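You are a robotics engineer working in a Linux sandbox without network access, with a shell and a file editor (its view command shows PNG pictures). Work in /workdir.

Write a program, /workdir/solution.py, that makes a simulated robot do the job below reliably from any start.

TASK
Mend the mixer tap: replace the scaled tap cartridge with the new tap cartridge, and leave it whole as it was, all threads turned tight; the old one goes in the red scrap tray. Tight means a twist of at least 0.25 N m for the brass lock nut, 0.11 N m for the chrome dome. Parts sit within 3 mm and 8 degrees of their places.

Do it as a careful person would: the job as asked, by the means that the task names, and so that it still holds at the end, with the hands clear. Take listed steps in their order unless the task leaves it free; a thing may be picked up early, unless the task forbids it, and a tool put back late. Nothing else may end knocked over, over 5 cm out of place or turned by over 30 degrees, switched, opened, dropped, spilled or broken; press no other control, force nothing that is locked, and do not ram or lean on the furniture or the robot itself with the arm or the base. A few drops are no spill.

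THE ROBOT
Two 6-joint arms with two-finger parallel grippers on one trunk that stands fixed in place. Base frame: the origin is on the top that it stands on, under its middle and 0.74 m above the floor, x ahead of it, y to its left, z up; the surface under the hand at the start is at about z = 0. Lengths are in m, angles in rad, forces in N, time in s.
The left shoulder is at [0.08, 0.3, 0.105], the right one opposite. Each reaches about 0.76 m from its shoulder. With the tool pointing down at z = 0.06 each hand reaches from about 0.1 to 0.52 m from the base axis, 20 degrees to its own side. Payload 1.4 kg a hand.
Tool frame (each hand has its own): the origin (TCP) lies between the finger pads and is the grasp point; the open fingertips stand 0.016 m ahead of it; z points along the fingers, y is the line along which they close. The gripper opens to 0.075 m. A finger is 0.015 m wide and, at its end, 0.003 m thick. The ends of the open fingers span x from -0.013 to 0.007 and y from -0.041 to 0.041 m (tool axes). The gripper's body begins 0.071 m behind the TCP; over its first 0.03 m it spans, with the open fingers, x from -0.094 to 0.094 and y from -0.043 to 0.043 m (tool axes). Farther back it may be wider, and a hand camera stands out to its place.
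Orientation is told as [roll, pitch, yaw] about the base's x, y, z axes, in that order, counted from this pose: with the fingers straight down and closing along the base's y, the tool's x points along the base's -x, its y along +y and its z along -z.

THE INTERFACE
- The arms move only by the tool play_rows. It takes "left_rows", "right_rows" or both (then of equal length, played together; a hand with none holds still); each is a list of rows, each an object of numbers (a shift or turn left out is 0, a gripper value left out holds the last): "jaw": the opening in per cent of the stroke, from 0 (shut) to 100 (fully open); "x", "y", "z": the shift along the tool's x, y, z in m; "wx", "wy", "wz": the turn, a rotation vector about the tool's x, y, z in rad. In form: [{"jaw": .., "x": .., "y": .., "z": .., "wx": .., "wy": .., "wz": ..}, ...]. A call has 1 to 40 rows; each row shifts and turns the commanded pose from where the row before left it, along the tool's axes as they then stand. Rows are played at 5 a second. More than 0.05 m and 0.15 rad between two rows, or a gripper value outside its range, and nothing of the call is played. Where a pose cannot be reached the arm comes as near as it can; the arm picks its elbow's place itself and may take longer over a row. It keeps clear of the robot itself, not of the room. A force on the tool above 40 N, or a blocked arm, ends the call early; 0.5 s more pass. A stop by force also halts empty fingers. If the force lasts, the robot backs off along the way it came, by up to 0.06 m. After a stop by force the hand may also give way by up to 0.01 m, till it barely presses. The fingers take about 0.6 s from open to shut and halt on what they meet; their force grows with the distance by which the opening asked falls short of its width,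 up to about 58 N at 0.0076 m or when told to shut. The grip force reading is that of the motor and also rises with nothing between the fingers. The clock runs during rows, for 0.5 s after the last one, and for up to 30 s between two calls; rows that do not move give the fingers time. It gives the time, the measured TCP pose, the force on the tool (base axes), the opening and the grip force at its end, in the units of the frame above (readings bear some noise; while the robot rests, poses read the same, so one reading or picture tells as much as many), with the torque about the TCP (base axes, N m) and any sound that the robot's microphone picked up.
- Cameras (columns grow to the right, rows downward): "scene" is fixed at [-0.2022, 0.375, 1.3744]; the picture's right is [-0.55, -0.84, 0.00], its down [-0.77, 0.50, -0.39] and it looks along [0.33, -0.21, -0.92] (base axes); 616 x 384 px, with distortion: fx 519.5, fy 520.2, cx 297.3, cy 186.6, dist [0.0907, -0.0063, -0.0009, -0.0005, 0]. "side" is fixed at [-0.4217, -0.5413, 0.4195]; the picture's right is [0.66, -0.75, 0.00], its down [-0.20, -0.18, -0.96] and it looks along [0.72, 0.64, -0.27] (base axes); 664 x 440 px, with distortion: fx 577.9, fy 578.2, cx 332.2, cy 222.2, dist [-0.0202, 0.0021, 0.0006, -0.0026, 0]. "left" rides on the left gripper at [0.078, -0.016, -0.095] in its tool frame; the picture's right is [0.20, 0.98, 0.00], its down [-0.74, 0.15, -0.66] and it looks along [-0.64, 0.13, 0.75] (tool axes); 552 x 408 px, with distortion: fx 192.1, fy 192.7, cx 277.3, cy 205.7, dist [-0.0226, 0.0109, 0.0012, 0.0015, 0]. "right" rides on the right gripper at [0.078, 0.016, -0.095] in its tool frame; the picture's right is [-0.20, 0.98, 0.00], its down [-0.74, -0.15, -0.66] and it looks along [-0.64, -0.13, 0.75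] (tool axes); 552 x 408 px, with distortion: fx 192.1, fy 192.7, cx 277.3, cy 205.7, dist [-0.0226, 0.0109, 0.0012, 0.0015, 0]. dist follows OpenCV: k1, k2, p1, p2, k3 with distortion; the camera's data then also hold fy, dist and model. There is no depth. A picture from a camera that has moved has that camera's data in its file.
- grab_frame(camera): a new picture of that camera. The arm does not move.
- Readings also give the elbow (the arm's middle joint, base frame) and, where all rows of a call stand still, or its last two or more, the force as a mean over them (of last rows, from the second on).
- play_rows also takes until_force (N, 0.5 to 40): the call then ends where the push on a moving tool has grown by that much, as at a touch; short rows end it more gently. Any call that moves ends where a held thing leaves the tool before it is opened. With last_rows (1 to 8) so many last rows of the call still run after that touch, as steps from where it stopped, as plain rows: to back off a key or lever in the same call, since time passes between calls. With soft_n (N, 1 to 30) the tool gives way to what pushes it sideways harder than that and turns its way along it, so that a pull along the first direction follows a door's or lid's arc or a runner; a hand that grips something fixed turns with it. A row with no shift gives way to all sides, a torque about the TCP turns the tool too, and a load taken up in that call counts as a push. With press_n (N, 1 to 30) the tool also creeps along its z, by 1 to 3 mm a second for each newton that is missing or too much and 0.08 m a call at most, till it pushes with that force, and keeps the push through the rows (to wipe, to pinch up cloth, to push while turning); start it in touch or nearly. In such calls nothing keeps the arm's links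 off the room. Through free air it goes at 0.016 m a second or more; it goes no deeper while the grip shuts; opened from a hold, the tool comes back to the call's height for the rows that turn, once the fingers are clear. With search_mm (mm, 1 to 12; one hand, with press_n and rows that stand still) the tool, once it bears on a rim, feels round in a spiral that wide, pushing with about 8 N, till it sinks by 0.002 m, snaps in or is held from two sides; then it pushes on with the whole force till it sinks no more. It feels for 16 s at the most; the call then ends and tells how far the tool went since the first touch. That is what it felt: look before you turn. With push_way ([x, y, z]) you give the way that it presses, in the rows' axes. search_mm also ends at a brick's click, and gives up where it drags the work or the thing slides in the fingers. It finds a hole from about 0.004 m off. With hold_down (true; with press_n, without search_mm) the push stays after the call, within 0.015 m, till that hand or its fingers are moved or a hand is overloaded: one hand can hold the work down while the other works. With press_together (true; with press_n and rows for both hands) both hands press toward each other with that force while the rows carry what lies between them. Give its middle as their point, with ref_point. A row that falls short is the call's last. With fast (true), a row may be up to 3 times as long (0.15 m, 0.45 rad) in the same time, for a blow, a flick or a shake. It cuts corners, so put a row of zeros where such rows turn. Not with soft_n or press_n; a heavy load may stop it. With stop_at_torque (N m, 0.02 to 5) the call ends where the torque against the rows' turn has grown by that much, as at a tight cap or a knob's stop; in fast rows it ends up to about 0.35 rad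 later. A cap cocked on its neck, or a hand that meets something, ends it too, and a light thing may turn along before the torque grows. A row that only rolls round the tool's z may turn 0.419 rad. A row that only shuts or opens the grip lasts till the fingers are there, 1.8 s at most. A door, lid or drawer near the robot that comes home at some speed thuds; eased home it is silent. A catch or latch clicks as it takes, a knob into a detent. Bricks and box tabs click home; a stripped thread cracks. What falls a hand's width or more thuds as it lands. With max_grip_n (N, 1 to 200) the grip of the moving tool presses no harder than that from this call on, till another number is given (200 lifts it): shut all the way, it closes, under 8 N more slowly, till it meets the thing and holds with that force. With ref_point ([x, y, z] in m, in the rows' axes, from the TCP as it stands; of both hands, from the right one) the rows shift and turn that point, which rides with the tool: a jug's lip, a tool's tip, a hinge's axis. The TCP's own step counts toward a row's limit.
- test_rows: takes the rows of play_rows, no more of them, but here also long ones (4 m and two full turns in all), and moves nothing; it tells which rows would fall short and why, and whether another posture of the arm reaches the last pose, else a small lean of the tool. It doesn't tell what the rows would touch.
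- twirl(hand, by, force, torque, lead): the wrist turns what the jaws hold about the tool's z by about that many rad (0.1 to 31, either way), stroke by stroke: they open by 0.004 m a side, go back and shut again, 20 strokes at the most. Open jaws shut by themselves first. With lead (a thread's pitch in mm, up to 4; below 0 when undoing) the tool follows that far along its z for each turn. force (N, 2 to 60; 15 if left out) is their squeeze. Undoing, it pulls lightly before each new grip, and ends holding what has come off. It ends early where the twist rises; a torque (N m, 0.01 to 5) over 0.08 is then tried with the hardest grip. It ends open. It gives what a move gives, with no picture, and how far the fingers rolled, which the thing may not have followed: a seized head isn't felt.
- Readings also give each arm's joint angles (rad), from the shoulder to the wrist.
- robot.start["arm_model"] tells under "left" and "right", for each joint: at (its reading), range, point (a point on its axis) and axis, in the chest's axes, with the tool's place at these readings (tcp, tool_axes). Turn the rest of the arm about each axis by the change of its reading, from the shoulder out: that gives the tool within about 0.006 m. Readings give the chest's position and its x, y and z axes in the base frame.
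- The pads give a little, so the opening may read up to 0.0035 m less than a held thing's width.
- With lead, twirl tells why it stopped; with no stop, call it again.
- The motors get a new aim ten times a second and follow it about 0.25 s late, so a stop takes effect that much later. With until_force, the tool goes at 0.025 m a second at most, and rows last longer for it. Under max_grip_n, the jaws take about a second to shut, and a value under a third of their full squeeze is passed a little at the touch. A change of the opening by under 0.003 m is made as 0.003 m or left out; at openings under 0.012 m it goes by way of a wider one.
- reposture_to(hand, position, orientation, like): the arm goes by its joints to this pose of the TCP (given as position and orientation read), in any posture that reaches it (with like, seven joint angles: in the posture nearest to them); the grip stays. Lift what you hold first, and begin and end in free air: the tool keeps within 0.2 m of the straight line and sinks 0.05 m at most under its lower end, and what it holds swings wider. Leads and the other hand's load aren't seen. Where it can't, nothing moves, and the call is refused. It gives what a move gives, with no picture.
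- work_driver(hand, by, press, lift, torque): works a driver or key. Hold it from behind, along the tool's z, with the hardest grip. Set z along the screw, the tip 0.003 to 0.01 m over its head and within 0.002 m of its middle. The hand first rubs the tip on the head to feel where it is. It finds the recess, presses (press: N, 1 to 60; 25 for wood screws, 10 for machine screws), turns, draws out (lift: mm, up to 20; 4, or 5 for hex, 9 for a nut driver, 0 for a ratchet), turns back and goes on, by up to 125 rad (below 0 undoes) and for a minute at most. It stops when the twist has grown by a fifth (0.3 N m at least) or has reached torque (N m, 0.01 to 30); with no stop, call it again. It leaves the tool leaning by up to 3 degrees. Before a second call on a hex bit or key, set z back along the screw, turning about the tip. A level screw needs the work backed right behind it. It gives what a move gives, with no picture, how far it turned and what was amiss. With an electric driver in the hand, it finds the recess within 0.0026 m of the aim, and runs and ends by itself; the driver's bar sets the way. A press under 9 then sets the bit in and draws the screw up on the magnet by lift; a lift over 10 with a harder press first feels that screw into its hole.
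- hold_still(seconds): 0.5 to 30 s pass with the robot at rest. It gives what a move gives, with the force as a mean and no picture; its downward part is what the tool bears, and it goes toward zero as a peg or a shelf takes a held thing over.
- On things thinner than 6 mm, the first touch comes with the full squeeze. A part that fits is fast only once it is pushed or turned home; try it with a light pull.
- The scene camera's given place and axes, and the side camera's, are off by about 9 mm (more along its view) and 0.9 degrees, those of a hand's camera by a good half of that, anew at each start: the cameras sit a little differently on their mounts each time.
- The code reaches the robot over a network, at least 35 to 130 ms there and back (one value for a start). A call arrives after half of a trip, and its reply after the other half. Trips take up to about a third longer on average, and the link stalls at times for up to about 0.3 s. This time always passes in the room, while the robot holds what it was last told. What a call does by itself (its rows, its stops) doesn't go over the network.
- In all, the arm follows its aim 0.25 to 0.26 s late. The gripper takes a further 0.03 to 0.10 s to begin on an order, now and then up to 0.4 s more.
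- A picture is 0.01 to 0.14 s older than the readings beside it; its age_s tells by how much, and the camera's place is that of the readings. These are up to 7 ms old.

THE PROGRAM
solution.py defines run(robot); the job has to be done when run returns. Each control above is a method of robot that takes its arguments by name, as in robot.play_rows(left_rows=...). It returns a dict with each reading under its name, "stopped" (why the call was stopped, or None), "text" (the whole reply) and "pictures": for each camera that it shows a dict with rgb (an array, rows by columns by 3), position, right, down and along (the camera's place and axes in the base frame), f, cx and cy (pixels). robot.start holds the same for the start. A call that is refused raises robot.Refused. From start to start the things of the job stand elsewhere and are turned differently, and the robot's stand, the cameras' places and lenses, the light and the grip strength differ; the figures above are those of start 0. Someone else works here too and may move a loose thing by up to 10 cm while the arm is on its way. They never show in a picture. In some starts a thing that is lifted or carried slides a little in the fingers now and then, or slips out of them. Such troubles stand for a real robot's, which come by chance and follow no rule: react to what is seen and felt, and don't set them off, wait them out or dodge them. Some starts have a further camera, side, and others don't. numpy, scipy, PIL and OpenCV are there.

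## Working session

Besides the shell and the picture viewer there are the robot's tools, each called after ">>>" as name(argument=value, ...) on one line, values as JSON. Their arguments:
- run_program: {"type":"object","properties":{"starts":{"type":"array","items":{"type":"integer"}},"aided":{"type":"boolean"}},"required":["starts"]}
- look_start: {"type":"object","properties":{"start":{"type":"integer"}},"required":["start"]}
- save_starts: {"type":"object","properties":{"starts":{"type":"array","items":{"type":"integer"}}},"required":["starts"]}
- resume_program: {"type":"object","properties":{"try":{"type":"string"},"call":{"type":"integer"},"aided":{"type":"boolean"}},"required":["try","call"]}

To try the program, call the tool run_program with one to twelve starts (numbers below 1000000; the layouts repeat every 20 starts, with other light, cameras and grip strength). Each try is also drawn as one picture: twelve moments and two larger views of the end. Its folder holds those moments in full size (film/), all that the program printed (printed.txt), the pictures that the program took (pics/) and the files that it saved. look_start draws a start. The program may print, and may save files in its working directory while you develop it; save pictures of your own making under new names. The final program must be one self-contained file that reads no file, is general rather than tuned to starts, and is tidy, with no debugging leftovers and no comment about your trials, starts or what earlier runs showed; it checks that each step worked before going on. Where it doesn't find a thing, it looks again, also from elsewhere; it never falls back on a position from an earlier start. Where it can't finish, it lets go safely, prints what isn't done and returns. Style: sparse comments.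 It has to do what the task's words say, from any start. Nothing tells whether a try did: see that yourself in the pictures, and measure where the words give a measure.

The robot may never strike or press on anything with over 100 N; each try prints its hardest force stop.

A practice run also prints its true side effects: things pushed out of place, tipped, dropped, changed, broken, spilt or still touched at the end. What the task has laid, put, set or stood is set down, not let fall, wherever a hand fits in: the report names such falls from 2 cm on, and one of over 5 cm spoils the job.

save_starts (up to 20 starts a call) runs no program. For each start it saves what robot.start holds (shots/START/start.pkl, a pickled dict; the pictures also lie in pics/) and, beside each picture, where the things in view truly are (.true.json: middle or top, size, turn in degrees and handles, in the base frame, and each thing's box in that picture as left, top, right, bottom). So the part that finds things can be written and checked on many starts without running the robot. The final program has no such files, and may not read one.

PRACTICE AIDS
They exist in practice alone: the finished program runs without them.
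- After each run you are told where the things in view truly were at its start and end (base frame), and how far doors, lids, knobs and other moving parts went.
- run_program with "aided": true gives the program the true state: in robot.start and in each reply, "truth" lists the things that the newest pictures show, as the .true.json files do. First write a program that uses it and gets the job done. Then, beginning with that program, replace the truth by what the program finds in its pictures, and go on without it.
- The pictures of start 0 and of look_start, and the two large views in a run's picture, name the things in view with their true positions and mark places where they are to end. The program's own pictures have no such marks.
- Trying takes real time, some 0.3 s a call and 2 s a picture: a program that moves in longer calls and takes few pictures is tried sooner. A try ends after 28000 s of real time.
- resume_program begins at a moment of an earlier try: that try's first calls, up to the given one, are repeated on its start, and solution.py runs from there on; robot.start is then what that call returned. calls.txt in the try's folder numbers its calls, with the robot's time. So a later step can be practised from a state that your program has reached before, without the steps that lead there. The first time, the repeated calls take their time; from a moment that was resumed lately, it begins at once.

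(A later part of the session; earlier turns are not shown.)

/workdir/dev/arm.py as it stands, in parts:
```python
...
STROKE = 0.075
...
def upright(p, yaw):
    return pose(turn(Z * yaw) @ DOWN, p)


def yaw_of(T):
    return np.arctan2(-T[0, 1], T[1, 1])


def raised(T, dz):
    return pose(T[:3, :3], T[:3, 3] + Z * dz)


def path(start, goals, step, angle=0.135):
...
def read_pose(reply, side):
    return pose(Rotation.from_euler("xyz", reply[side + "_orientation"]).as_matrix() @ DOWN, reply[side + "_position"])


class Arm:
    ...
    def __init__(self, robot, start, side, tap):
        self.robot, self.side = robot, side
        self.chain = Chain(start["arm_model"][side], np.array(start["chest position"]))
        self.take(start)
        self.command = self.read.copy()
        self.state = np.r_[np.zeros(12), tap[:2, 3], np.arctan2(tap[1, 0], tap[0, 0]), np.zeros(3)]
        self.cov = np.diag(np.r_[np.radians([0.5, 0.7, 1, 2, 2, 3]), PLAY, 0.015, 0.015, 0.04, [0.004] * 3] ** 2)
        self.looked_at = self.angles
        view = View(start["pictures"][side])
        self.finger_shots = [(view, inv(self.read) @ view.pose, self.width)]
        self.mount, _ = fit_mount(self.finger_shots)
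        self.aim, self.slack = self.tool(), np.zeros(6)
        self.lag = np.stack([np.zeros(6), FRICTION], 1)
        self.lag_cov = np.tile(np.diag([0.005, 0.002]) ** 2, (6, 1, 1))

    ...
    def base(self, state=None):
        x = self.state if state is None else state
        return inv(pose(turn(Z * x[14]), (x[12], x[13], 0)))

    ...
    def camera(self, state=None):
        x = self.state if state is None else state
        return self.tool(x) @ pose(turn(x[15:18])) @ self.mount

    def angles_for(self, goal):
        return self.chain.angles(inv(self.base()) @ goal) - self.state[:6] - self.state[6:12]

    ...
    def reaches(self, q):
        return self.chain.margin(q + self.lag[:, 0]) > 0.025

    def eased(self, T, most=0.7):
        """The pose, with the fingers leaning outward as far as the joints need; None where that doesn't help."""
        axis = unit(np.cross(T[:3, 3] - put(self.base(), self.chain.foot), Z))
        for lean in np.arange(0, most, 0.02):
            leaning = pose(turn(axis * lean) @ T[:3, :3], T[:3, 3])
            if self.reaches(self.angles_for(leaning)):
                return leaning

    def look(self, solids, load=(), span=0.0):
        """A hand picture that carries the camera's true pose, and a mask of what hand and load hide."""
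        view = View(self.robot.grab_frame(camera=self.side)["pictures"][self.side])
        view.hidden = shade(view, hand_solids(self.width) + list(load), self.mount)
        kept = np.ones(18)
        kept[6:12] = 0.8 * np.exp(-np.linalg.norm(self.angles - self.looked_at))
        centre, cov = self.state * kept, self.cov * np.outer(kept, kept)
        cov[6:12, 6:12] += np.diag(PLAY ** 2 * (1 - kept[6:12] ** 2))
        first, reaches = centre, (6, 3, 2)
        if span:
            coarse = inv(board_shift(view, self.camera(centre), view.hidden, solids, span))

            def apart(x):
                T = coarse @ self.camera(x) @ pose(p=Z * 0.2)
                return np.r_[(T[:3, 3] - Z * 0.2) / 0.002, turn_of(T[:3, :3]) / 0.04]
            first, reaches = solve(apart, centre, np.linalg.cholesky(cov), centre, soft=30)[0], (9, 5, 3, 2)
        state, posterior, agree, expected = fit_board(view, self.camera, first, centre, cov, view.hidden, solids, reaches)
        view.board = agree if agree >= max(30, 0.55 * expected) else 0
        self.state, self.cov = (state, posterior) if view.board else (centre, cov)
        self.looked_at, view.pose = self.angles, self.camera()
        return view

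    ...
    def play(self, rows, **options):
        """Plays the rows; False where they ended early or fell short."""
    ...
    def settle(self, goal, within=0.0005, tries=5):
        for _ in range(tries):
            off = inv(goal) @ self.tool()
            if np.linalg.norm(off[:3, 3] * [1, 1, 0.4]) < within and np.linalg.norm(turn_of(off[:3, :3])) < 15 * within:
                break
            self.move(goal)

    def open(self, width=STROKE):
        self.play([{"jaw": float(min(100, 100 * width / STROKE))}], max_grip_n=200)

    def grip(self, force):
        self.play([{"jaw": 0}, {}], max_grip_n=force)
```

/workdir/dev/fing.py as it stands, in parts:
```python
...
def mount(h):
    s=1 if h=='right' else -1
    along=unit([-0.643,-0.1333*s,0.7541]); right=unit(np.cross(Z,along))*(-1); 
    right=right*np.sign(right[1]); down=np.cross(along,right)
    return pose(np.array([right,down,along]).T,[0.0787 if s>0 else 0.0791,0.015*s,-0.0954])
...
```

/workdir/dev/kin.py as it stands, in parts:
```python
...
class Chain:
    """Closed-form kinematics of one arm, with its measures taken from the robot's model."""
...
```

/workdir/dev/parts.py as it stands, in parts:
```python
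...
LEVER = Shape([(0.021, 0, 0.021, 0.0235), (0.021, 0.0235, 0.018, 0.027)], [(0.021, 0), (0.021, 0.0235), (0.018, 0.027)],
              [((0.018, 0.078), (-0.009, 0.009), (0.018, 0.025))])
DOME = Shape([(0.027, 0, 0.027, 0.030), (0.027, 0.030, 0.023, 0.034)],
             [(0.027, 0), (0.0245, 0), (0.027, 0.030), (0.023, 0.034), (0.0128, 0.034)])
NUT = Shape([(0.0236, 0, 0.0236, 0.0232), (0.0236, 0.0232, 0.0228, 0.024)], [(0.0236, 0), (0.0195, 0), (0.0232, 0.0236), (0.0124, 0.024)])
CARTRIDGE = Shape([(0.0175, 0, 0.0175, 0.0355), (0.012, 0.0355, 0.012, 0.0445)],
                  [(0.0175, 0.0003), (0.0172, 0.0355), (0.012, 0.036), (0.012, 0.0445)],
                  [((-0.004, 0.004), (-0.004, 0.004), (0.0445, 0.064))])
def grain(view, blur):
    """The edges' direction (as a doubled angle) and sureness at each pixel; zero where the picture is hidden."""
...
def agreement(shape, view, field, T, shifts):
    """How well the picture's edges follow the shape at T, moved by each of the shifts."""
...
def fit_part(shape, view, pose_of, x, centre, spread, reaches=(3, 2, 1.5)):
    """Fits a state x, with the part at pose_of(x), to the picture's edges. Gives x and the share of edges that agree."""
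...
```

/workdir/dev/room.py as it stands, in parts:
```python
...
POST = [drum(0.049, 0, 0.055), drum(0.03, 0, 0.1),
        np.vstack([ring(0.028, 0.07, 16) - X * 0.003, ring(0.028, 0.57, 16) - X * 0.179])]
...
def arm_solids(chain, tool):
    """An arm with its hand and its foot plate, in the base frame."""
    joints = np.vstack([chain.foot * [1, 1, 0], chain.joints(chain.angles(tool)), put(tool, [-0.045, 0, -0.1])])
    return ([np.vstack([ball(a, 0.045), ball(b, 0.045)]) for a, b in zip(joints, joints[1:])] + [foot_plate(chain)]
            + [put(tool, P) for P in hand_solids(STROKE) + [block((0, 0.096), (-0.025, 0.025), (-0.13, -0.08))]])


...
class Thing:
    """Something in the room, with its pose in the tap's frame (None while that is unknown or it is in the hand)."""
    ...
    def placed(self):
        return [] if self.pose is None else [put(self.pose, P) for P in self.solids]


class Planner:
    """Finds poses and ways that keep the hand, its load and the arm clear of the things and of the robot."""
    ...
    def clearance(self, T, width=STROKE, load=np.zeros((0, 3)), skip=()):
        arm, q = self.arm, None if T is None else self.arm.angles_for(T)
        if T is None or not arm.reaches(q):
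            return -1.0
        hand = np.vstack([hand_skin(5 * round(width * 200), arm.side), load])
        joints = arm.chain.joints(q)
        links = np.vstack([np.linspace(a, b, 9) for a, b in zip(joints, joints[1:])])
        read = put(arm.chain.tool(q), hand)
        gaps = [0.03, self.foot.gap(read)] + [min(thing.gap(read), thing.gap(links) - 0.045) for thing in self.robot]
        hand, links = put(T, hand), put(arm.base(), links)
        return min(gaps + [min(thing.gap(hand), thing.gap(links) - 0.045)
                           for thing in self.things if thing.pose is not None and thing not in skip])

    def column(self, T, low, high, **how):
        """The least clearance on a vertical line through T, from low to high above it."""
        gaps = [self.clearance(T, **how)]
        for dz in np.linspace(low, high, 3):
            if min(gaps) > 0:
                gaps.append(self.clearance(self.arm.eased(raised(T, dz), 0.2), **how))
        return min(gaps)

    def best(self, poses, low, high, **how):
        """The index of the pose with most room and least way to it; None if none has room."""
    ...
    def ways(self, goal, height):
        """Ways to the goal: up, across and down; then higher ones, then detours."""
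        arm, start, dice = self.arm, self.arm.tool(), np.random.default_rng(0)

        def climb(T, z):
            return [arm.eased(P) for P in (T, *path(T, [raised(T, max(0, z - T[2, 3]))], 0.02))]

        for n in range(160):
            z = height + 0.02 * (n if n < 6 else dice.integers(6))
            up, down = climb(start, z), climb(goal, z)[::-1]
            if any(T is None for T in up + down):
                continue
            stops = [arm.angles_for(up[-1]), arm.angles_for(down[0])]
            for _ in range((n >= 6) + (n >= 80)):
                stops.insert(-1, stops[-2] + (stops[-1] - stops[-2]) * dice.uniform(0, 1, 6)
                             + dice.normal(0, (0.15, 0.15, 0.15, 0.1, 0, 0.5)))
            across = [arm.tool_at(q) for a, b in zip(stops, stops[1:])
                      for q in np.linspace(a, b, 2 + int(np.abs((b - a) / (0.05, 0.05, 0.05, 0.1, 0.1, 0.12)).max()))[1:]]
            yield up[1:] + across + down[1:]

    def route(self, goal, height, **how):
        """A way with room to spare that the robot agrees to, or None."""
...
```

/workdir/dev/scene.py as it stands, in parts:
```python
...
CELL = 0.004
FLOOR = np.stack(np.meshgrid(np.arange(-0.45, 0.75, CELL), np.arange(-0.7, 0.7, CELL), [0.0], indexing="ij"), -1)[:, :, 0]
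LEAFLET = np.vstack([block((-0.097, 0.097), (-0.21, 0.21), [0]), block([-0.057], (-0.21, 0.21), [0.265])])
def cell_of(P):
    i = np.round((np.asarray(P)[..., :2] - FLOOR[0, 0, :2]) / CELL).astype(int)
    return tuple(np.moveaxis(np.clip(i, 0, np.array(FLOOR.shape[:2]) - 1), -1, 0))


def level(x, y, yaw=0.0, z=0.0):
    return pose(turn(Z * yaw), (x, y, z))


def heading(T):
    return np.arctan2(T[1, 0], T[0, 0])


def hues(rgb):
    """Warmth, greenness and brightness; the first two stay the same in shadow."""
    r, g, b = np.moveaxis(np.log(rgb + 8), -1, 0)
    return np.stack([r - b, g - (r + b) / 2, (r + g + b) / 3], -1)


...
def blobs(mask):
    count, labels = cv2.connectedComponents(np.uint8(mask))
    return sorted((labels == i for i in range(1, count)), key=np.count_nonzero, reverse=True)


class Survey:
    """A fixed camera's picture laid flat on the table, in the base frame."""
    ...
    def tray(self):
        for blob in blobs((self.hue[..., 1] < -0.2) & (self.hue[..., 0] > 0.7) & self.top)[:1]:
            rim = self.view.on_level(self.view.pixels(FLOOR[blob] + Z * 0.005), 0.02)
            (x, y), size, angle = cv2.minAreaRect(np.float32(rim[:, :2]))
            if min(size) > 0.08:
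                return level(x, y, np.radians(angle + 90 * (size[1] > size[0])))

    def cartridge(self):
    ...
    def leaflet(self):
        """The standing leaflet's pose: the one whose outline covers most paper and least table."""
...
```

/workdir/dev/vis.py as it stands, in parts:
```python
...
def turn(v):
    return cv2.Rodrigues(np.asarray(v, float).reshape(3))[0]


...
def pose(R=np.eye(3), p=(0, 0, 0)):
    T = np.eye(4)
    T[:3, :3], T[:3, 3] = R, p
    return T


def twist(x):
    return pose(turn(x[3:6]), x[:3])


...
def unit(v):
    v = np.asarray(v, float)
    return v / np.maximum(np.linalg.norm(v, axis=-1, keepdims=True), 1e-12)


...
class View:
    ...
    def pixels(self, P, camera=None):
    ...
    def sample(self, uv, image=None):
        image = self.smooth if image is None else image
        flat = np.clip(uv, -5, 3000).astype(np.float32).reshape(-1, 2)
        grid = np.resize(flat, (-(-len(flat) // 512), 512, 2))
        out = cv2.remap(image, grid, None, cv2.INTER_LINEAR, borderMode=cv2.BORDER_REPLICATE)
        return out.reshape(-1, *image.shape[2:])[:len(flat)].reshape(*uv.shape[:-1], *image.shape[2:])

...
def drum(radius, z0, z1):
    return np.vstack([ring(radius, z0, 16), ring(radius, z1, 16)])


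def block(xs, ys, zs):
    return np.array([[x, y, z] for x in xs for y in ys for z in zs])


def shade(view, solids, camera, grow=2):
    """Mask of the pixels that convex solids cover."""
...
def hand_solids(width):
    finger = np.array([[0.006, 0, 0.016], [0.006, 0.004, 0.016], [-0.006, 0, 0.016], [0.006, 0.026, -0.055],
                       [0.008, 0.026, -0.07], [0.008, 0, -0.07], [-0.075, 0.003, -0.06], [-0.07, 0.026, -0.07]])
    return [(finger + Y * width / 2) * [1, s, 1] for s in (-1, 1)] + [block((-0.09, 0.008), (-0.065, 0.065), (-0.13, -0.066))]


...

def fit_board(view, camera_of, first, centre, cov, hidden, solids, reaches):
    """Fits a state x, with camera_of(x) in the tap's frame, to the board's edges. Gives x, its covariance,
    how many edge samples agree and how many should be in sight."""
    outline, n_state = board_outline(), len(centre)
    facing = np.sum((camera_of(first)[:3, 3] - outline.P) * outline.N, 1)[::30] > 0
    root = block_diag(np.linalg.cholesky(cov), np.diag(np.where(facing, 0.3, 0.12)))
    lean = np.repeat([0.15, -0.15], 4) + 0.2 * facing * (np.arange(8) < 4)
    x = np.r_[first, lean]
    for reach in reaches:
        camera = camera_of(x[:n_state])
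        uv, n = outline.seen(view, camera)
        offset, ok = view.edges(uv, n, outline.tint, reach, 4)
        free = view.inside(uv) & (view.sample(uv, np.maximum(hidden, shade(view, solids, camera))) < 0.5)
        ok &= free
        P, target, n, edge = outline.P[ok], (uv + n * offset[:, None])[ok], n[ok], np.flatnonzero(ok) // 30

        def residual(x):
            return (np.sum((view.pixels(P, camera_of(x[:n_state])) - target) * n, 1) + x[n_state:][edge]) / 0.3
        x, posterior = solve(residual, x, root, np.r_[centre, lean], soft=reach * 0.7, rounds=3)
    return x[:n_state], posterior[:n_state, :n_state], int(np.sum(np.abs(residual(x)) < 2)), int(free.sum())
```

```bash
cd /workdir; python3 - <<'E'
s=open('/workdir/dev/arm.py').read()
s=s.replace('''        """A hand picture that carries the camera's true pose, and a mask of what hand and load hide."""''','''        """A hand picture that carries the camera's true pose, and a mask of what the hand hides."""''')
s=s.replace('''        view.hidden = shade(view, hand_solids(self.width) + list(load), self.mount)
''','''        view.hidden = shade(view, hand_solids(self.width), self.mount)
        hidden = np.maximum(view.hidden, shade(view, load, self.mount, 4))
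''').replace("self.camera(centre), view.hidden, solids","self.camera(centre), hidden, solids").replace("cov, view.hidden, solids","cov, hidden, solids")
open('/workdir/dev/arm.py','w').write(s)
s=open('/workdir/dev/parts.py').read()
s+='''

def grid(span, step):
    return np.arange(-np.round(span / step), np.round(span / step) + 1) * step


def search(shape, view, guesses, span, heights=(0.0,)):
    """The best match to the picture among the guessed poses, each shifted over the table by up to span."""
    pixel = max(np.linalg.norm(guesses[0][:3, 3] - view.pose[:3, 3]) - 0.02, 0.08) / view.f[0]
    found = guesses
    for blur, reach, step, keep in ((1.5, span, 3 * pixel, 4), (0, 3 * pixel, pixel, 1)):
        field, shifts = grain(view, blur), block(grid(reach, step), grid(reach, step), heights)
        scored = []
        for T in found:
            score = agreement(shape, view, field, T, shifts)
            scored.append((score.max(), pose(p=shifts[score.argmax()]) @ T))
        scored.sort(key=lambda pair: -pair[0])
        found = [T for _, T in scored[:keep]]
    return scored[0]
'''
open('/workdir/dev/parts.py','w').write(s)
E
cat > dev/job.py <<'E'
from room import *

LEAD = 0.0015 / (2 * np.pi)
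ALL_ROUND = np.arange(24) * np.pi / 12
PECKS = [(0, 0), (0, 0), (1, 0), (-1, 0), (0, 1), (0, -1), (2, 0), (-2, 0), (1, 1), (-1, -1), (1, -1), (-1, 1), (3, 0), (-3, 0)]


class Stuck(Exception):
    pass


class Slipped(Exception):
    pass


class Part(Thing):
    """seat: its foot's height in the tap; entry and rest: the heights where it first meets the tap and where it comes
    to lie; grip, width, deep and yaws: how the fingers take it."""

    def __init__(self, name, shape, seat, entry, rest, grip, width, deep=0.003, yaws=ALL_ROUND):
        super().__init__(name, shape.solids, level(0, 0, z=seat))
        self.shape, self.seat, self.entry, self.rest = shape, seat, entry, rest
        self.grip, self.width, self.deep, self.yaws = grip, width, deep, yaws
        self.hold, self.thread = None, 0.0

    def grasp(self, yaw):
        return upright(Z * self.grip, yaw) @ pose(p=X * self.deep)


class Job:
    def __init__(self, robot):
        self.robot, start = robot, robot.start
        self.held, self.done = None, []
        chains = {side: Chain(start["arm_model"][side], np.array(start["chest position"])) for side in ("left", "right")}
        solids = {side: arm_solids(chains[side], read_pose(start, side)) for side in chains}
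        self.survey = Survey(View(start["pictures"]["scene"]), solids["left"] + solids["right"])
        tap = self.survey.tap()
        side, idle = sorted(chains, key=lambda side: np.linalg.norm(chains[side].foot - tap[:3, 3]))
        self.arm = Arm(robot, start, side, tap)
        self.home, self.scene_to_tap = self.arm.tool(), inv(tap)
        stem = dict(seat=0.056, entry=0.080, rest=0.066, grip=0.062, width=0.008, deep=0.001, yaws=np.arange(4) * np.pi / 2)
        self.old, self.new = Part("scaled cartridge", CARTRIDGE, **stem), Part("new cartridge", CARTRIDGE, **stem)
        self.nut = Part("lock nut", NUT, 0.072, 0.082, 0.076, 0.018, 0.048)
        self.dome = Part("dome", DOME, 0.068, 0.096, 0.071, 0.024, 0.054)
        self.lever = Part("lever", LEVER, 0.103, 0.120, 0.1045, 0.017, 0.042, yaws=np.radians([0, 180, -12, 12, 160, 200]))
        self.parts = [self.lever, self.dome, self.nut, self.old, self.new]
        self.table = Thing("table", [block((-1, 1), (-1, 1), (-0.1, 0))], np.eye(4))
        self.board = Thing("board", [block((-0.07, 0.07), (-0.08, 0.08), (0, 0.012))], np.eye(4))
        self.tap = Thing("tap", [drum(0.027, 0.01, 0.068), drum(0.021, 0.068, 0.08), block((0, 0.105), (-0.015, 0.015), (0.025, 0.05))], np.eye(4))
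        self.tray = Thing("tray", [block((-0.06, 0.06), (-0.05, 0.05), (0, 0.028))])
        self.leaflet = Thing("leaflet", [LEAFLET])
        for thing, place in ((self.tray, self.survey.tray()), (self.new, self.survey.cartridge()), (self.leaflet, self.survey.leaflet())):
            thing.pose = None if place is None else self.scene_to_tap @ place
        self.plan = Planner(self.arm, solids[idle], self.parts + [self.table, self.board, self.tap, self.tray, self.leaflet])

    # Seeing

    def solids(self, but=None):
        robot = [put(self.arm.base(), P) for P in POST + self.plan.foot.solids]
        return robot + [P for thing in self.parts + [self.tap, self.tray] if thing is not but for P in thing.placed()]

    def look(self, span=0.0):
        load = [put(self.held.hold, P) for P in self.held.solids] if self.held else []
        return self.arm.look(self.solids(), load, span)

    def sight(self, part, view, span):
        """Looks for a standing part within span of where it was; True if it is there."""
        turns = {LEVER: grid(0.2, 0.1), CARTRIDGE: grid(0.65, 0.26)}.get(part.shape, [0])
        score, T = search(part.shape, view, [part.pose @ level(0, 0, yaw) for yaw in turns], span, (-0.003, 0, 0.003))
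        if score < 0.33:
            return False
        x = np.array([*T[:2, 3], heading(T), T[2, 3]])
        x, _ = fit_part(part.shape, view, lambda x: level(*x), x, np.r_[x[:3], part.pose[2, 3]], (0.005, 0.005, 0.15, 0.002))
        part.pose = level(*x)
        return True

    def check_hold(self, view):
        """Measures how the part lies between the pads now."""
        part, tool = self.held, self.arm.tool()

        def hold(x):
            return twist([x[0], x[1], x[2], 0, x[3], 0]) @ part.hold @ level(0, 0, x[4])
        field, shifts = grain(view, 0.5), block(grid(0.008, 0.001), [0], grid(0.008, 0.001))
        tries = []
        for pitch in grid(0.35, 0.07):
            score = agreement(part.shape, view, field, tool @ hold([0, 0, 0, pitch, 0]), shifts @ tool[:3, :3].T)
            score -= 4 * np.linalg.norm(shifts, axis=1) + 0.2 * abs(pitch)
            tries.append((score.max(), np.r_[shifts[score.argmax()], pitch, 0]))
        x = max(tries, key=lambda pair: pair[0])[1]
        x, _ = fit_part(part.shape, view, lambda x: tool @ hold(x), x, x, (0.002, 0.0004, 0.001, 0.02, 0.05 if part is self.lever else 1e-4))
        part.hold = hold(x)

    def find_tap(self):
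        """Brings the hand over the tap and learns from several sides where it truly is."""
        above = [upright(Z * 0.175, yaw) for yaw in ALL_ROUND]
        seen = 0
        for _ in range(6):
            choice = self.plan.best([self.arm.eased(T) for T in above], 0, 0)
            self.travel(self.arm.eased(above[choice]), height=0.17)
            seen += bool(self.look(0.012 if seen else 0.04).board)
            if seen == 3:
                return
            above = [T for T in above if abs(wrap(yaw_of(T) - yaw_of(above[choice]))) > 0.7]
        raise Stuck("the tap can't be made out from close by")

    # Moving

    def load(self):
        return put(self.held.hold, self.held.shape.skin) if self.held else np.zeros((0, 3))

    def move(self, *goals, **how):
        done = self.arm.move(*[T if self.arm.eased(T) is None else self.arm.eased(T) for T in goals], **how)
        if self.held and self.arm.width < 0.4 * self.held.width:
            part, self.held = self.held, None
            part.pose = None
            raise Slipped(part)
        return done

    def travel(self, goal, height=None):
        for _ in range(3):
            height = height or 0.07 + self.load()[:, 2].max(initial=0.016)
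            way = self.plan.route(goal, height, width=self.arm.width, load=self.load())
            if way is None:
                break
            if self.move(*way, step=0.025):
                return
        raise Stuck("the arm finds no free way")

    def centre(self, goal, within=0.0008):
        """Comes to rest at the goal, going by the board in the hand's pictures."""
        for _ in range(4):
            self.look()
            if np.linalg.norm((self.arm.tool() - goal)[:3, 3] * [1, 1, 0.4]) < within:
                break
            self.arm.settle(goal if self.arm.eased(goal) is None else self.arm.eased(goal), 0.7 * within)

    def foot(self):
        return (self.arm.tool() @ self.held.hold)[2, 3]

    def carrying(self, place):
        return place @ inv(self.held.hold)

    def sink(self, place, lowest):
        """Lowers the held part over a level place till it bears on something; gives its foot's height."""
        while True:
            before = self.foot()
            self.move(self.carrying(raised(place, max(before - 0.009, lowest))), step=0.004, touching=True)
            if before - self.foot() < 0.002:
                return self.foot()

    def take(self, part, force):
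        """Shuts the fingers on the part; False, with the fingers open again, if they didn't get it."""
        self.arm.grip(force)
        if abs(self.arm.width + 0.001 - part.width) > 0.003:
            self.arm.open()
            return False
        part.hold = inv(self.arm.tool()) @ part.pose
        part.hold[1, 3] = -part.hold[1, 2] * part.grip
        self.held, part.pose = part, None
        return True

    def let_go(self, place=None, width=STROKE):
        part, self.held = self.held, None
        part.pose = self.arm.tool() @ part.hold if place is None else place
        self.arm.open(width)

    def withdraw(self, part):
        self.move(raised(self.arm.tool(), max(0.005, part.pose[2, 3] + part.shape.height + 0.028 - self.arm.tool()[2, 3])))

    # At the tap

    def at_tap(self):
        return [self.tap] + [part for part in self.parts if part.pose is not None and np.hypot(*part.pose[:2, 3]) < 0.01]

    def tap_yaws(self, part, yaws, push=0.035):
        """The yaws, best first, at which the hand has room to work the part on the tap."""
        yaws, good = list(yaws), []
        while (i := self.plan.best([raised(part.grasp(yaw), part.seat) for yaw in yaws], -push, 0.025, skip=self.at_tap())) is not None:
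            good.append(yaws.pop(i))
        if not good:
            raise Stuck(f"the hand has no room at the {part.name}")
        return good

    def sweep(self, part):
        """The widest range of yaw through which the hand can turn the part."""
        foot = put(self.arm.base(), self.arm.chain.foot)
        yaws = np.arctan2(-foot[1], -foot[0]) + grid(2.4, 0.06)
        free = [self.plan.column(raised(part.grasp(yaw), part.seat), -0.006, 0.02, skip=self.at_tap()) > 0.004 for yaw in yaws]
        runs = blobs(np.array([free]))
        if not runs or runs[0].sum() < 10:
            raise Stuck(f"the hand has no room to turn the {part.name}")
        return yaws[runs[0][0]][[1, -2]]

    def come_down(self, part, yaw):
        """Sets the open fingers round a part that sits on the tap."""
        goal = part.pose @ part.grasp(yaw)
        self.travel(self.arm.eased(raised(goal, self.top() + 0.028 - goal[2, 3])))
        self.centre(self.arm.aim, 0.002)
        self.move(goal, step=0.01)
        self.centre(goal)

    def top(self):
        return max(P[:, 2].max() for thing in self.at_tap() for P in thing.placed())

    def lift_off(self):
        place = self.arm.tool() @ self.held.hold
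        place[:3, 3] = 0, 0, max(self.top() + 0.009, place[2, 3])
        self.move(self.carrying(place), step=0.008)

    def pull_out(self, part):
        self.come_down(part, self.tap_yaws(part, part.yaws)[0])
        goal = self.arm.aim
        for force in (45, 58, 58):
            if self.take(part, force):
                for pull in np.arange(0.012, 0.055, 0.007):
                    self.move(raised(goal, pull), step=0.006, touching=True)
                    if self.foot() > part.seat + 0.012:
                        return self.lift_off()
                self.move(goal, touching=True)
                self.let_go(level(0, 0, z=part.seat))
            self.centre(goal)
        raise Stuck(f"the {part.name} doesn't come off")

    def turning(self, part, z, start, end):
        return [raised(part.grasp(yaw), z) for yaw in np.linspace(start, end, 1 + int(np.ceil(abs(end - start) / 0.13)))[1:]]

    def regrip(self, part, z, start, end, force):
        """Lets go, turns the hand back from start to end and takes the part anew."""
        self.let_go(level(0, 0, z=z), part.width + 0.016)
        self.move(*self.turning(part, z, start, end))
        for _ in range(3):
            self.centre(raised(part.grasp(end), z), 0.001)
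            if self.take(part, force):
                return
        raise Stuck(f"the fingers don't get the {part.name}")

    def comes_off(self):
        """Tries the held part with a pull."""
        before, aim = self.foot(), self.arm.aim
        self.move(raised(aim, 0.013), step=0.007, touching=True)
        if self.foot() > before + 0.008:
            return True
        self.move(aim, touching=True)
        return False

    def unscrew(self, part):
        low, high = self.sweep(part)
        self.come_down(part, low)
        if not self.take(part, 50):
            raise Stuck(f"the fingers don't get the {part.name}")
        part.thread = 0.0
        while part.thread < 45:
            z = min(part.seat + (part.thread + high - low) * LEAD, part.rest)
            self.move(*self.turning(part, z + 0.002, low, high), touching=True)
            if part.thread > np.pi and self.comes_off():
                return self.lift_off()
            part.thread += high - low
            self.regrip(part, z, high, low, 40)
        raise Stuck(f"the {part.name} doesn't come off")

    def offer(self, part, yaw):
        """Carries the held part over the tap and feels for the place where it sinks in."""
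        self.travel(self.arm.eased(self.carrying(level(0, 0, yaw, self.top() + 0.01))))
        for n, step in enumerate(PECKS):
            if n < 2:
                self.check_hold(self.look())
                self.centre(self.carrying(level(0, 0, yaw, self.foot())), 0.0015)
            x, y, _ = self.arm.tool()[:3, :2] @ step * 0.0014
            place = level(x, y, yaw + (0, 0, 0.05, -0.05)[n % 4] * (len(part.yaws) < 24))
            above = self.carrying(raised(place, part.entry + 0.003))
            self.move(above, step=0.006)
            self.centre(above, 0.0005)
            if self.sink(place, part.rest - 0.006) < part.rest + min(0.006, (part.entry - part.rest) / 2):
                return place
            self.move(above, step=0.006, touching=True)
        raise Stuck(f"the {part.name} doesn't go on")

    def press_in(self, part):
        self.fetch(part, self.tap_yaws(part, part.yaws))
        place = self.offer(part, 0)
        for push in (0.018, 0.026, 0.034, 0.042):
            self.move(self.carrying(raised(place, self.foot() - push)), step=0.006, touching=True)
            snapped = "snap" in self.arm.reply["text"]
            self.move(self.carrying(raised(place, part.seat - 0.002)), step=0.01, touching=True)
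            if snapped or part is self.new and push > 0.02 and self.foot() < part.seat + 0.002:
                self.let_go(level(0, 0, z=part.seat))
                return self.withdraw(part)
        raise Stuck(f"the {part.name} doesn't go home")

    def screw_on(self, part, force, twist_wanted):
        self.fetch(part, part.yaws)
        low, high = self.sweep(part)
        self.offer(part, high - yaw_of(inv(part.hold)))
        yaw, turned, running, tight_steps = high, 0.0, [], 0
        while turned < 45:
            z = max(part.rest - turned * LEAD, part.seat)
            if yaw <= low:
                self.regrip(part, z, low, high, 58 if tight_steps > 15 else force)
                yaw = high
            step = min(0.04 if 0 < tight_steps <= 15 or tight_steps > 16 else 0.52, yaw - low + 1e-6)
            self.move(*self.turning(part, z - 0.003, yaw, yaw - step), touching=True)
            yaw, turned = yaw - step, turned + step
            rise = self.arm.moment[2] - np.median(running or [self.arm.moment[2]])
            if rise > twist_wanted:
                break
            tight_steps = tight_steps + 1 if rise > 0.1 else 0
            if not tight_steps:
                running.append(self.arm.moment[2])
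        else:
            raise Stuck(f"the {part.name} doesn't get tight")
        self.move(raised(part.grasp(yaw + 0.03), part.seat), touching=True)
        self.let_go(level(0, 0, z=part.seat))
        self.withdraw(part)

    # On the table

    def spot_for(self, part, yaws=()):
        """A free place where the held part can be stood, and taken up again at one of the yaws."""
        P = put(self.scene_to_tap, FLOOR[::4, ::4].reshape(-1, 3))
        room, inland = (cv2.distanceTransform(np.uint8(mask), cv2.DIST_L2, 5)[::4, ::4].ravel() * CELL
                        for mask in (self.survey.table, self.survey.top))
        others = [thing.pose[:3, 3] for thing in self.parts + [self.tray] if thing.pose is not None and thing not in self.at_tap()]
        crowded = sum(np.maximum(0, 0.11 - np.linalg.norm(P - p, axis=1)) for p in others)
        out = np.linalg.norm((P - put(self.arm.base(), self.arm.chain.foot))[:, :2], axis=1)
        cost = (np.linalg.norm(P, axis=1) + 3 * crowded + np.maximum(0, 0.12 - inland) + 2 * np.maximum(0, 0.05 - room)
                + 2 * np.maximum(0, np.abs(out - 0.27) - 0.08))
        usable = np.flatnonzero((room > part.shape.radius + 0.012) & (inland > 0.06) & (np.abs(out - 0.29) < 0.15))
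        for spare in (0.014, 0.006):
            for p in P[usable[np.argsort(cost[usable])[:150]]]:
                places = [level(*p[:2], yaw) for yaw in ALL_ROUND[::2]]
                places = [T for T in places if self.plan.clearance(self.carrying(T), load=self.load(), skip=[self.table]) > spare
                          and self.survey.top[cell_of(put(inv(self.scene_to_tap) @ T, part.shape.skin))].all()
                          and (not len(yaws) or any(self.plan.column(T @ part.grasp(yaw), 0, 0.035, skip=[self.table]) > spare for yaw in yaws))]
                choice = self.plan.best([self.carrying(T) for T in places], 0, 0.04, skip=[self.table])
                if choice is not None:
                    return places[choice]
        raise Stuck(f"there is no free place for the {part.name}")

    def stand(self, place):
        """Sets the held part down on a level place."""
        part = self.held
        self.check_hold(self.look())
        z = self.sink(raised(place, -place[2, 3]), place[2, 3] - 0.012)
        self.move(self.carrying(raised(place, z - place[2, 3] - 0.001)), touching=True)
        self.let_go(level(*(self.arm.tool() @ part.hold)[:2, 3], heading(place), place[2, 3]))
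        self.withdraw(part)

    def park(self, yaws=()):
        place = self.spot_for(self.held, yaws)
        self.travel(self.carrying(raised(place, 0.014)))
        self.stand(place)

    def scrap(self):
        places = [self.tray.pose @ level(0, 0, yaw, 0.004) for yaw in ALL_ROUND]
        for lean in np.arange(0, 0.6, 0.05):
            axis = unit(np.cross(self.tray.pose[:3, 3] - put(self.arm.base(), self.arm.chain.foot), Z))
            leaning = [pose(turn(axis * lean) @ T[:3, :3], T[:3, 3] + Z * 0.0175 * np.sin(lean)) for T in places]
            choice = self.plan.best([self.carrying(T) for T in leaning], 0, 0.04, width=0.03)
            if choice is not None:
                break
        else:
            raise Stuck("the tray is out of reach")
        self.travel(self.carrying(raised(leaning[choice], 0.036)))
        self.stand(leaning[choice])

    def viewpoint(self, T, side=None):
        """A pose from which the hand's camera sees the place well, if wished from along the given direction."""
        options = []
        for yaw in ALL_ROUND:
            for aside in (0, -0.5, 0.5, -1, 1):
                if side is None and aside == 0 or side is not None and abs(np.sin(yaw + aside - side)) < 0.2:
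                    eye = T[:3, 3] * [1, 1, 0] - turn(Z * (yaw + aside))[:, 0] * 0.1 + Z * 0.105
                    options.append((abs(aside), upright(eye, yaw) @ pose(p=-self.arm.mount[:3, 3] * [1, 1, 0])))
        for aside in (0, 0.5, 1):
            poses = [self.arm.eased(P, 0.4) for a, P in options if a == aside]
            choice = self.plan.best(poses, 0, 0)
            if choice is not None:
                return poses[choice]

    def locate(self, part):
        part.pose[2, 3] = 0
        self.travel(self.viewpoint(part.pose))
        if not self.sight(part, self.look(), 0.03):
            raise Stuck(f"the {part.name} isn't where it was")

    def find_rib(self, part):
        """Turns the cartridge's pose so that its x points to the rib, which shows only from the side."""
        for quarter in (0, 1, 0, 1):
            goal = self.viewpoint(part.pose, heading(part.pose) + quarter * np.pi / 2)
            if goal is None:
                continue
            self.travel(goal)
            view = self.look()
            if not self.sight(part, view, 0.012):
                return False
            sides = [part.pose @ level(0, 0, (quarter + s) * np.pi / 2) for s in (-1, 1)]
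            warmth = hues(view.smooth)[..., 0]
            shares = []
            for T in sides:
                body, rib, beyond = (np.median(view.sample(view.pixels(put(T, block([r], [0], np.linspace(0.006, 0.026, 8)))), warmth))
                                     for r in (0.014, 0.0192, 0.025))
                shares.append((beyond - rib) / max(beyond - body, 0.1))
            self.shares = shares
            if max(shares) > 0.5 and max(shares) - min(shares) > 0.3:
                part.pose = sides[np.argmax(shares)]
                return True
        return False

    def pick(self, part, yaw):
        self.travel(self.arm.eased(raised(part.pose @ part.grasp(yaw), 0.035)))
        for rise, within in ((0.035, 0.003), (0, 0.0008)):
            for n in range(4):
                goal = self.arm.eased(raised(part.pose @ part.grasp(yaw), rise))
                if n and np.linalg.norm((self.arm.tool() - goal)[:3, 3] * [1, 1, 0.5]) < within:
                    break
                if n or not rise:
                    self.arm.settle(goal, 0.8 * within)
                if not self.sight(part, self.look(), 0.008):
                    self.withdraw(part)
                    return False
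        if not self.take(part, 45):
            self.withdraw(part)
            return False
        self.move(raised(self.arm.tool(), 0.02))
        self.check_hold(self.look())
        return True

    def fetch(self, part, yaws):
        """Takes the part from the table, with the hand at one of the yaws to it."""
        for _ in range(5):
            self.locate(part)
            if part is self.new and not self.find_rib(part):
                continue
            for options in (yaws, part.yaws):
                choice = self.plan.best([part.pose @ part.grasp(yaw) for yaw in options], 0, 0.035, skip=[part, self.table])
                if choice is not None:
                    break
            else:
                raise Stuck(f"the hand has no room at the {part.name}")
            if self.pick(part, options[choice]):
                if options is yaws:
                    return
                self.park(yaws)
        raise Stuck(f"the {part.name} can't be picked up")

    def mend(self):
        self.find_tap()
        self.pull_out(self.lever)
        self.park()
        for part in (self.dome, self.nut):
            self.unscrew(part)
            self.park()
        self.pull_out(self.old)
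        self.scrap()
        self.press_in(self.new)
        self.screw_on(self.nut, 32, 0.42)
        self.screw_on(self.dome, 22, 0.26)
        self.press_in(self.lever)
        self.travel(self.home)


def run(robot):
    job = Job(robot)
    try:
        job.mend()
    except (Stuck, Slipped) as trouble:
        print("Not done:", repr(trouble))
E
cat > dev/dbg.py <<'E'
"""dev-only logging hooks"""
import pickle,os,numpy as np,cv2,time,sys,functools,traceback
S={'n':0,'calls':0,'truth':{},'pic':None,'all':{},'depth':0,'clock':0}
def log(*a):
    with open('log.txt','a') as f: print(*[np.round(x,4).tolist() if isinstance(x,(np.ndarray,float,np.floating)) else x for x in a],file=f)
def desc(T): return 'None' if T is None else f"p{(T[:3,3]*1000).round(1).tolist()} tilt{np.degrees(T[:2,2]).round(1).tolist()} yaw{np.degrees(np.arctan2(-T[0,1],T[1,1])):.1f}"
def note(r):
    S['truth']={t['name']:t for t in r.get('truth',[]) if 'centre' in t}
    if 'B' not in S and 'chrome dome' in S['truth']:
        d=S['truth']['chrome dome'];B=np.eye(4);a=np.radians(d['yaw']-90);B[:2,:2]=[[np.cos(a),-np.sin(a)],[np.sin(a),np.cos(a)]];B[:2,3]=d['centre'][:2];S['B']=B
    for k,t in S['truth'].items():
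        o=S['all'].get(k);S['all'][k]=t
        if o and o['foot_top_z'][0]<0.01 and t['foot_top_z'][0]<0.01 and np.linalg.norm(np.subtract(o['centre'],t['centre'])[:2])>0.006: log(S['calls'],'!!MOVED',k,o['centre'],t['centre'],o['yaw'],t['yaw'],t['tilt'])
class Spy:
    def __init__(s,robot): s._r=robot;s.start=robot.start;s.Refused=robot.Refused
    def __getattr__(s,name):
        if name.startswith('_'): raise AttributeError(name)
        def f(**k):
            S['calls']+=1
            try: r=getattr(s._r,name)(**k)
            except s.Refused as e: log(S['calls'],'!!REFUSED',name,str(e)[:200]);raise
            S['clock']=r.get('clock',S['clock'])
            if name=='grab_frame': S['pic']=r['pictures'][k['camera']];note(r)
            if name=='test_rows' and 'short' in r['text']: log(S['calls'],'!test',r['text'][:200])
            return r
        return f
    def __getstate__(s): return {}
    def __setstate__(s,d): pass
def true_pose(name):
    t=[t for k,t in S['truth'].items() if name.split()[0 if 'cartridge' in name else -1] in k]
    if not t or 'B' not in S: return 'unseen'
    t=t[0];B=S['B'];p=(np.array(t['centre'])-B[:3,3])@B[:3,:3];yaw=np.radians(t['yaw']-90)-np.arctan2(B[1,0],B[0,0]);c=0.0285 if 'lever' in name else 0.0015 if 'cartridge' in name else 0
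    return f"true[{(p[0]-c*np.cos(yaw))*1000:.1f} {(p[1]-c*np.sin(yaw))*1000:.1f} {t['foot_top_z'][0]*1000:.0f}] tilt{t['tilt']} yaw{(np.degrees(yaw)+180)%360-180:.0f}"
def who():
    f=sys._getframe(2);n=[]
    while f and len(n)<2:
        if f.f_code.co_name not in ('move','w','play','look','<genexpr>','<listcomp>'): n.append(f.f_code.co_name)
        f=f.f_back
    return '/'.join(n[::-1])
def hook(m):
    Arm,Job=m.Arm,m.Job;play,look=Arm.play,Arm.look
    def p(s,rows,**o):
        ok=play(s,rows,**o);r=s.reply
        log(S['calls'],who(),f"t{r['clock']}",desc(s.tool()),'off',((s.aim-s.tool())[:3,3]*1000).round(1),'F',s.force,'Mz',s.moment[2],'w',s.width);return ok
    take=Arm.take
    def t(s,r):
        take(s,r);extra=[l[:160] for l in r['text'].split('\n') if not l.startswith(('left_','right_','chest','clock')) and 'joints allow' not in l]
        if extra and S['calls']: log(S['calls'],'!!TEXT',*extra)
    def l(s,*a,**k):
        old=s.tool();v=look(s,*a,**k);n=f"{S['calls']:04d}";j=S.get('job')
        pickle.dump(dict(pic=S['pic'],C=v.pose,M=s.mount,T=s.tool(),w=s.width,truth=S['truth'],B=S.get('B'),read=s.read,who=who(),board=v.board,held=j and j.held and (j.held.name,j.held.hold),poses=j and {t.name:t.pose for t in j.plan.things},base=s.base()),open(f'my_{n}.pkl','wb'))
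        log(S['calls'],who(),'LOOK',v.board,desc(s.tool()),'shift',((s.tool()-old)[:3,3]*1000).round(1));return v
    Arm.play,Arm.look,Arm.take=p,l,t
    def wrap(name,after=None,enter=False):
        if not hasattr(Job,name): return
        f=getattr(Job,name)
        def w(s,*a,**k):
            S['job']=s;nm=[getattr(x,'name',None) for x in a if hasattr(x,'name')]
            if enter:
                log(S['calls'],f"== {name}",*nm,f"t{S['clock']} cpu{time.process_time():.0f}");pickle.dump((dict(S,pic=None,job=None),s),open(f"job_{S['calls']:04d}_{name}.pk",'wb'))
            r=f(s,*a,**k)
            if after: log(S['calls'],'->',name,*nm,*after(s,a,r))
            return r
        setattr(Job,name,w)
    for n in ('find_tap','pull_out','park','unscrew','scrap','press_in','screw_on','fetch','offer','recover','right','hunt','mend'): wrap(n,enter=True)
    wrap('sight',lambda s,a,r:(r,desc(a[0].pose),true_pose(a[0].name)))
    wrap('check_hold',lambda s,a,r:(s.held.name,'hold',desc(s.held.hold),'at',desc(s.arm.tool()@s.held.hold),true_pose(s.held.name)))
    wrap('find_rib',lambda s,a,r:(r,np.array(getattr(s,'shares',[])),desc(a[0].pose),true_pose(a[0].name)))
    wrap('sink',lambda s,a,r:(s.held.name,r))
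    wrap('sweep',lambda s,a,r:(np.degrees(r),))
    wrap('spot_for',lambda s,a,r:(desc(r),))
def guarded(f,*a):
    try: f(*a)
    except Exception: log('!!CRASH',traceback.format_exc());raise
    finally: log(S['calls'],'== END',f"t{S['clock']} cpu{time.process_time():.0f}")
def run(m,robot):
    hook(m);note(robot.start);guarded(m.run,Spy(robot))
def restore(m,robot,f):
    hook(m);s,j=pickle.load(open(f,'rb'));S.update(s);j.robot=j.arm.robot=Spy(robot);S['job']=j;return j
E
cat > dev/sol_dev.py <<'E'
import sys; sys.path.insert(0,'/workdir/dev')
import job,dbg
def run(robot): dbg.run(job,robot)
E
cp dev/sol_dev.py solution.py; python3 -c "
import sys;sys.path.insert(0,'dev');import job"
```

```text
(no output)
```

>>> run_program(starts=[8,0], aided=true)

```text
start 8: the program crashed; ended at 0 s after 0 calls; force stops 0; side effects: none; picture: runs/027_start8/film.png
truly, at the start (base frame, m): new tap cartridge middle [0.145, -0.155, 0.032], turned 96.0 degrees; chrome dome middle [0.267, -0.173, 0.085], turned 95.0 degrees; tap lever middle [0.296, -0.171, 0.117], turned 95.0 degrees; red scrap tray top [0.152, 0.123, 0.004], turned -117.0 degrees; red scrap tray middle [0.152, 0.123, 0.014], turned 63.0 degrees
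truly, at the end (base frame, m): new tap cartridge middle [0.145, -0.155, 0.032], turned 96.0 degrees; chrome dome middle [0.267, -0.173, 0.085], turned 95.0 degrees; tap lever middle [0.296, -0.171, 0.117], turned 95.0 degrees; red scrap tray top [0.152, 0.123, 0.004], turned -117.0 degrees; red scrap tray middle [0.152, 0.123, 0.014], turned 63.0 degrees
Traceback (most recent call last):
  File "solution.py", line 3, in run
    def run(robot): dbg.run(job,robot)
                    ~~~~~~~^^^^^^^^^^^
  File "/workdir/dev/dbg.py", line 77, in run
    hook(m);note(robot.start);guarded(m.run,Spy(robot))
                              ~~~~~~~^^^^^^^^^^^^^^^^^^
  File "/workdir/dev/dbg.py", line 73, in guarded
    try: f(*a)
         ~^^^^
  File "/workdir/dev/job.py", line 465, in run
    job.mend()
    ~~~~~~~~^^
  File "/workdir/dev/dbg.py", line 61, in w
    r=f(s,*a,**k)
  File "/workdir/dev/job.py", line 447, in mend
    self.find_tap()
    ~~~~~~~~~~~~~^^
  File "/workdir/dev/dbg.py", line 61, in w
    r=f(s,*a,**k)
  File "/workdir/dev/job.py", line 98, in find_tap
    choice = self.plan.best([self.arm.eased(T) for T in above], 0, 0)
  File "/workdir/dev/room.py", line 84, in best
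    merits = [merit(T) for T in poses]
              ~~~~~^^^
  File "/workdir/dev/room.py", line 80, in merit
    gap, q = self.column(T, low, high, **how), self.arm.angles_for(T)
                                               ~~~~~~~~~~~~~~~~~~~^^^
  File "/workdir/dev/arm.py", line 77, in angles_for
    return self.chain.angles(inv(self.base()) @ goal) - self.state[:6] - self.state[6:12]
                             ~~~~~~~~~~~~~~~~~^~~~~~
ValueError: matmul: Input operand 1 does not have enough dimensions (has 0, gufunc core with signature (n?,k),(k,m?)->(n?,m?) requires 1)

start 0: the program crashed; ended at 0 s after 0 calls; force stops 0; side effects: none; picture: runs/027_start0/film.png
truly, at the start (base frame, m): new tap cartridge middle [0.077, -0.149, 0.032], turned -18.0 degrees; chrome dome middle [0.186, 0.114, 0.085], turned -101.0 degrees; tap lever middle [0.158, 0.119, 0.117], turned -101.0 degrees; red scrap tray top [0.218, -0.092, 0.004], turned 112.0 degrees; leaflet middle [0.456, 0.233, 0.133], turned -112.0 degrees; red scrap tray middle [0.218, -0.092, 0.014], turned -68.0 degrees
truly, at the end (base frame, m): new tap cartridge middle [0.077, -0.149, 0.032], turned -18.0 degrees; chrome dome middle [0.186, 0.114, 0.085], turned -101.0 degrees; tap lever middle [0.158, 0.119, 0.117], turned -101.0 degrees; red scrap tray top [0.218, -0.092, 0.004], turned 112.0 degrees; leaflet middle [0.456, 0.233, 0.133], turned -112.0 degrees; red scrap tray middle [0.218, -0.092, 0.014], turned -68.0 degrees
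Traceback (most recent call last):
  File "solution.py", line 3, in run
    def run(robot): dbg.run(job,robot)
                    ~~~~~~~^^^^^^^^^^^
  File "/workdir/dev/dbg.py", line 77, in run
    hook(m);note(robot.start);guarded(m.run,Spy(robot))
                              ~~~~~~~^^^^^^^^^^^^^^^^^^
  File "/workdir/dev/dbg.py", line 73, in guarded
    try: f(*a)
         ~^^^^
  File "/workdir/dev/job.py", line 465, in run
    job.mend()
    ~~~~~~~~^^
  File "/workdir/dev/dbg.py", line 61, in w
    r=f(s,*a,**k)
  File "/workdir/dev/job.py", line 447, in mend
    self.find_tap()
    ~~~~~~~~~~~~~^^
  File "/workdir/dev/dbg.py", line 61, in w
    r=f(s,*a,**k)
  File "/workdir/dev/job.py", line 98, in find_tap
    choice = self.plan.best([self.arm.eased(T) for T in above], 0, 0)
  File "/workdir/dev/room.py", line 84, in best
    merits = [merit(T) for T in poses]
              ~~~~~^^^
  File "/workdir/dev/room.py", line 80, in merit
    gap, q = self.column(T, low, high, **how), self.arm.angles_for(T)
                                               ~~~~~~~~~~~~~~~~~~~^^^
  File "/workdir/dev/arm.py", line 77, in angles_for
    return self.chain.angles(inv(self.base()) @ goal) - self.state[:6] - self.state[6:12]
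                             ~~~~~~~~~~~~~~~~~^~~~~~
ValueError: matmul: Input operand 1 does not have enough dimensions (has 0, gufunc core with signature (n?,k),(k,m?)->(n?,m?) requires 1)
```

```bash
cd /workdir; python3 - <<'E'
import re
s=open('dev/arm.py').read()
s=s.replace("""joints need; None where that doesn't help.""","""joints need; unchanged where that doesn't help.""").replace("""                return leaning
""","""                return leaning
        return T
""")
open('dev/arm.py','w').write(s)
s=open('dev/room.py').read()
s=s.replace("""        arm, q = self.arm, None if T is None else self.arm.angles_for(T)
        if T is None or not arm.reaches(q):""","""        arm, q = self.arm, self.arm.angles_for(T)
        if not arm.reaches(q):""").replace("if any(T is None for T in up + down):","if not all(arm.reaches(arm.angles_for(T)) for T in up + down):")
open('dev/room.py','w').write(s)
s=open('dev/job.py').read()
s=s.replace("*[T if self.arm.eased(T) is None else self.arm.eased(T) for T in goals]","*map(self.arm.eased, goals)").replace("goal if self.arm.eased(goal) is None else self.arm.eased(goal)","self.arm.eased(goal)")
open('dev/job.py','w').write(s)
E
cat > dev/lg <<'E'
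#!/bin/bash
# usage: lg run_start [grep-pattern] [width]
f=$(ls -d /workdir/runs/$1*/ | head -1)log.txt
sed 's/ cartridge//g; s/; the commanded pose.*//; s/ (right hand)//; s/ (left hand)//; s/, / /g; s/\.0\b//g' $f | grep -E -e "${2:-.}" | cut -c1-${3:-200}
E
```

```text
(no output)
```

>>> run_program(starts=[8], aided=true)

```text
start 8: the program ran to its end; ended at 278 s after 170 calls; force stops 0; side effects: none; picture: runs/028_start8/film.png
truly, at the start (base frame, m): new tap cartridge middle [0.145, -0.155, 0.032], turned 96.0 degrees; chrome dome middle [0.267, -0.173, 0.085], turned 95.0 degrees; tap lever middle [0.296, -0.171, 0.117], turned 95.0 degrees; red scrap tray top [0.152, 0.123, 0.004], turned -117.0 degrees; red scrap tray middle [0.152, 0.123, 0.014], turned 63.0 degrees
truly, at the end (base frame, m): new tap cartridge middle [0.145, -0.155, 0.032], turned 96.0 degrees; brass lock nut middle [0.4, -0.232, 0.012], turned 35.0 degrees; chrome dome middle [0.256, -0.04, 0.017], turned -56.0 degrees; tap lever middle [0.307, -0.323, 0.014], turned 4.0 degrees; scaled tap cartridge middle [0.269, -0.173, 0.088], turned 95.0 degrees; red scrap tray top [0.152, 0.123, 0.004], turned -117.0 degrees; red scrap tray middle [0.152, 0.123, 0.014], turned 63.0 degrees; leaflet middle [-0.137, -0.354, 0.133], turned 95.0 degrees
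Not done: Stuck("the scaled cartridge doesn't come off")
```

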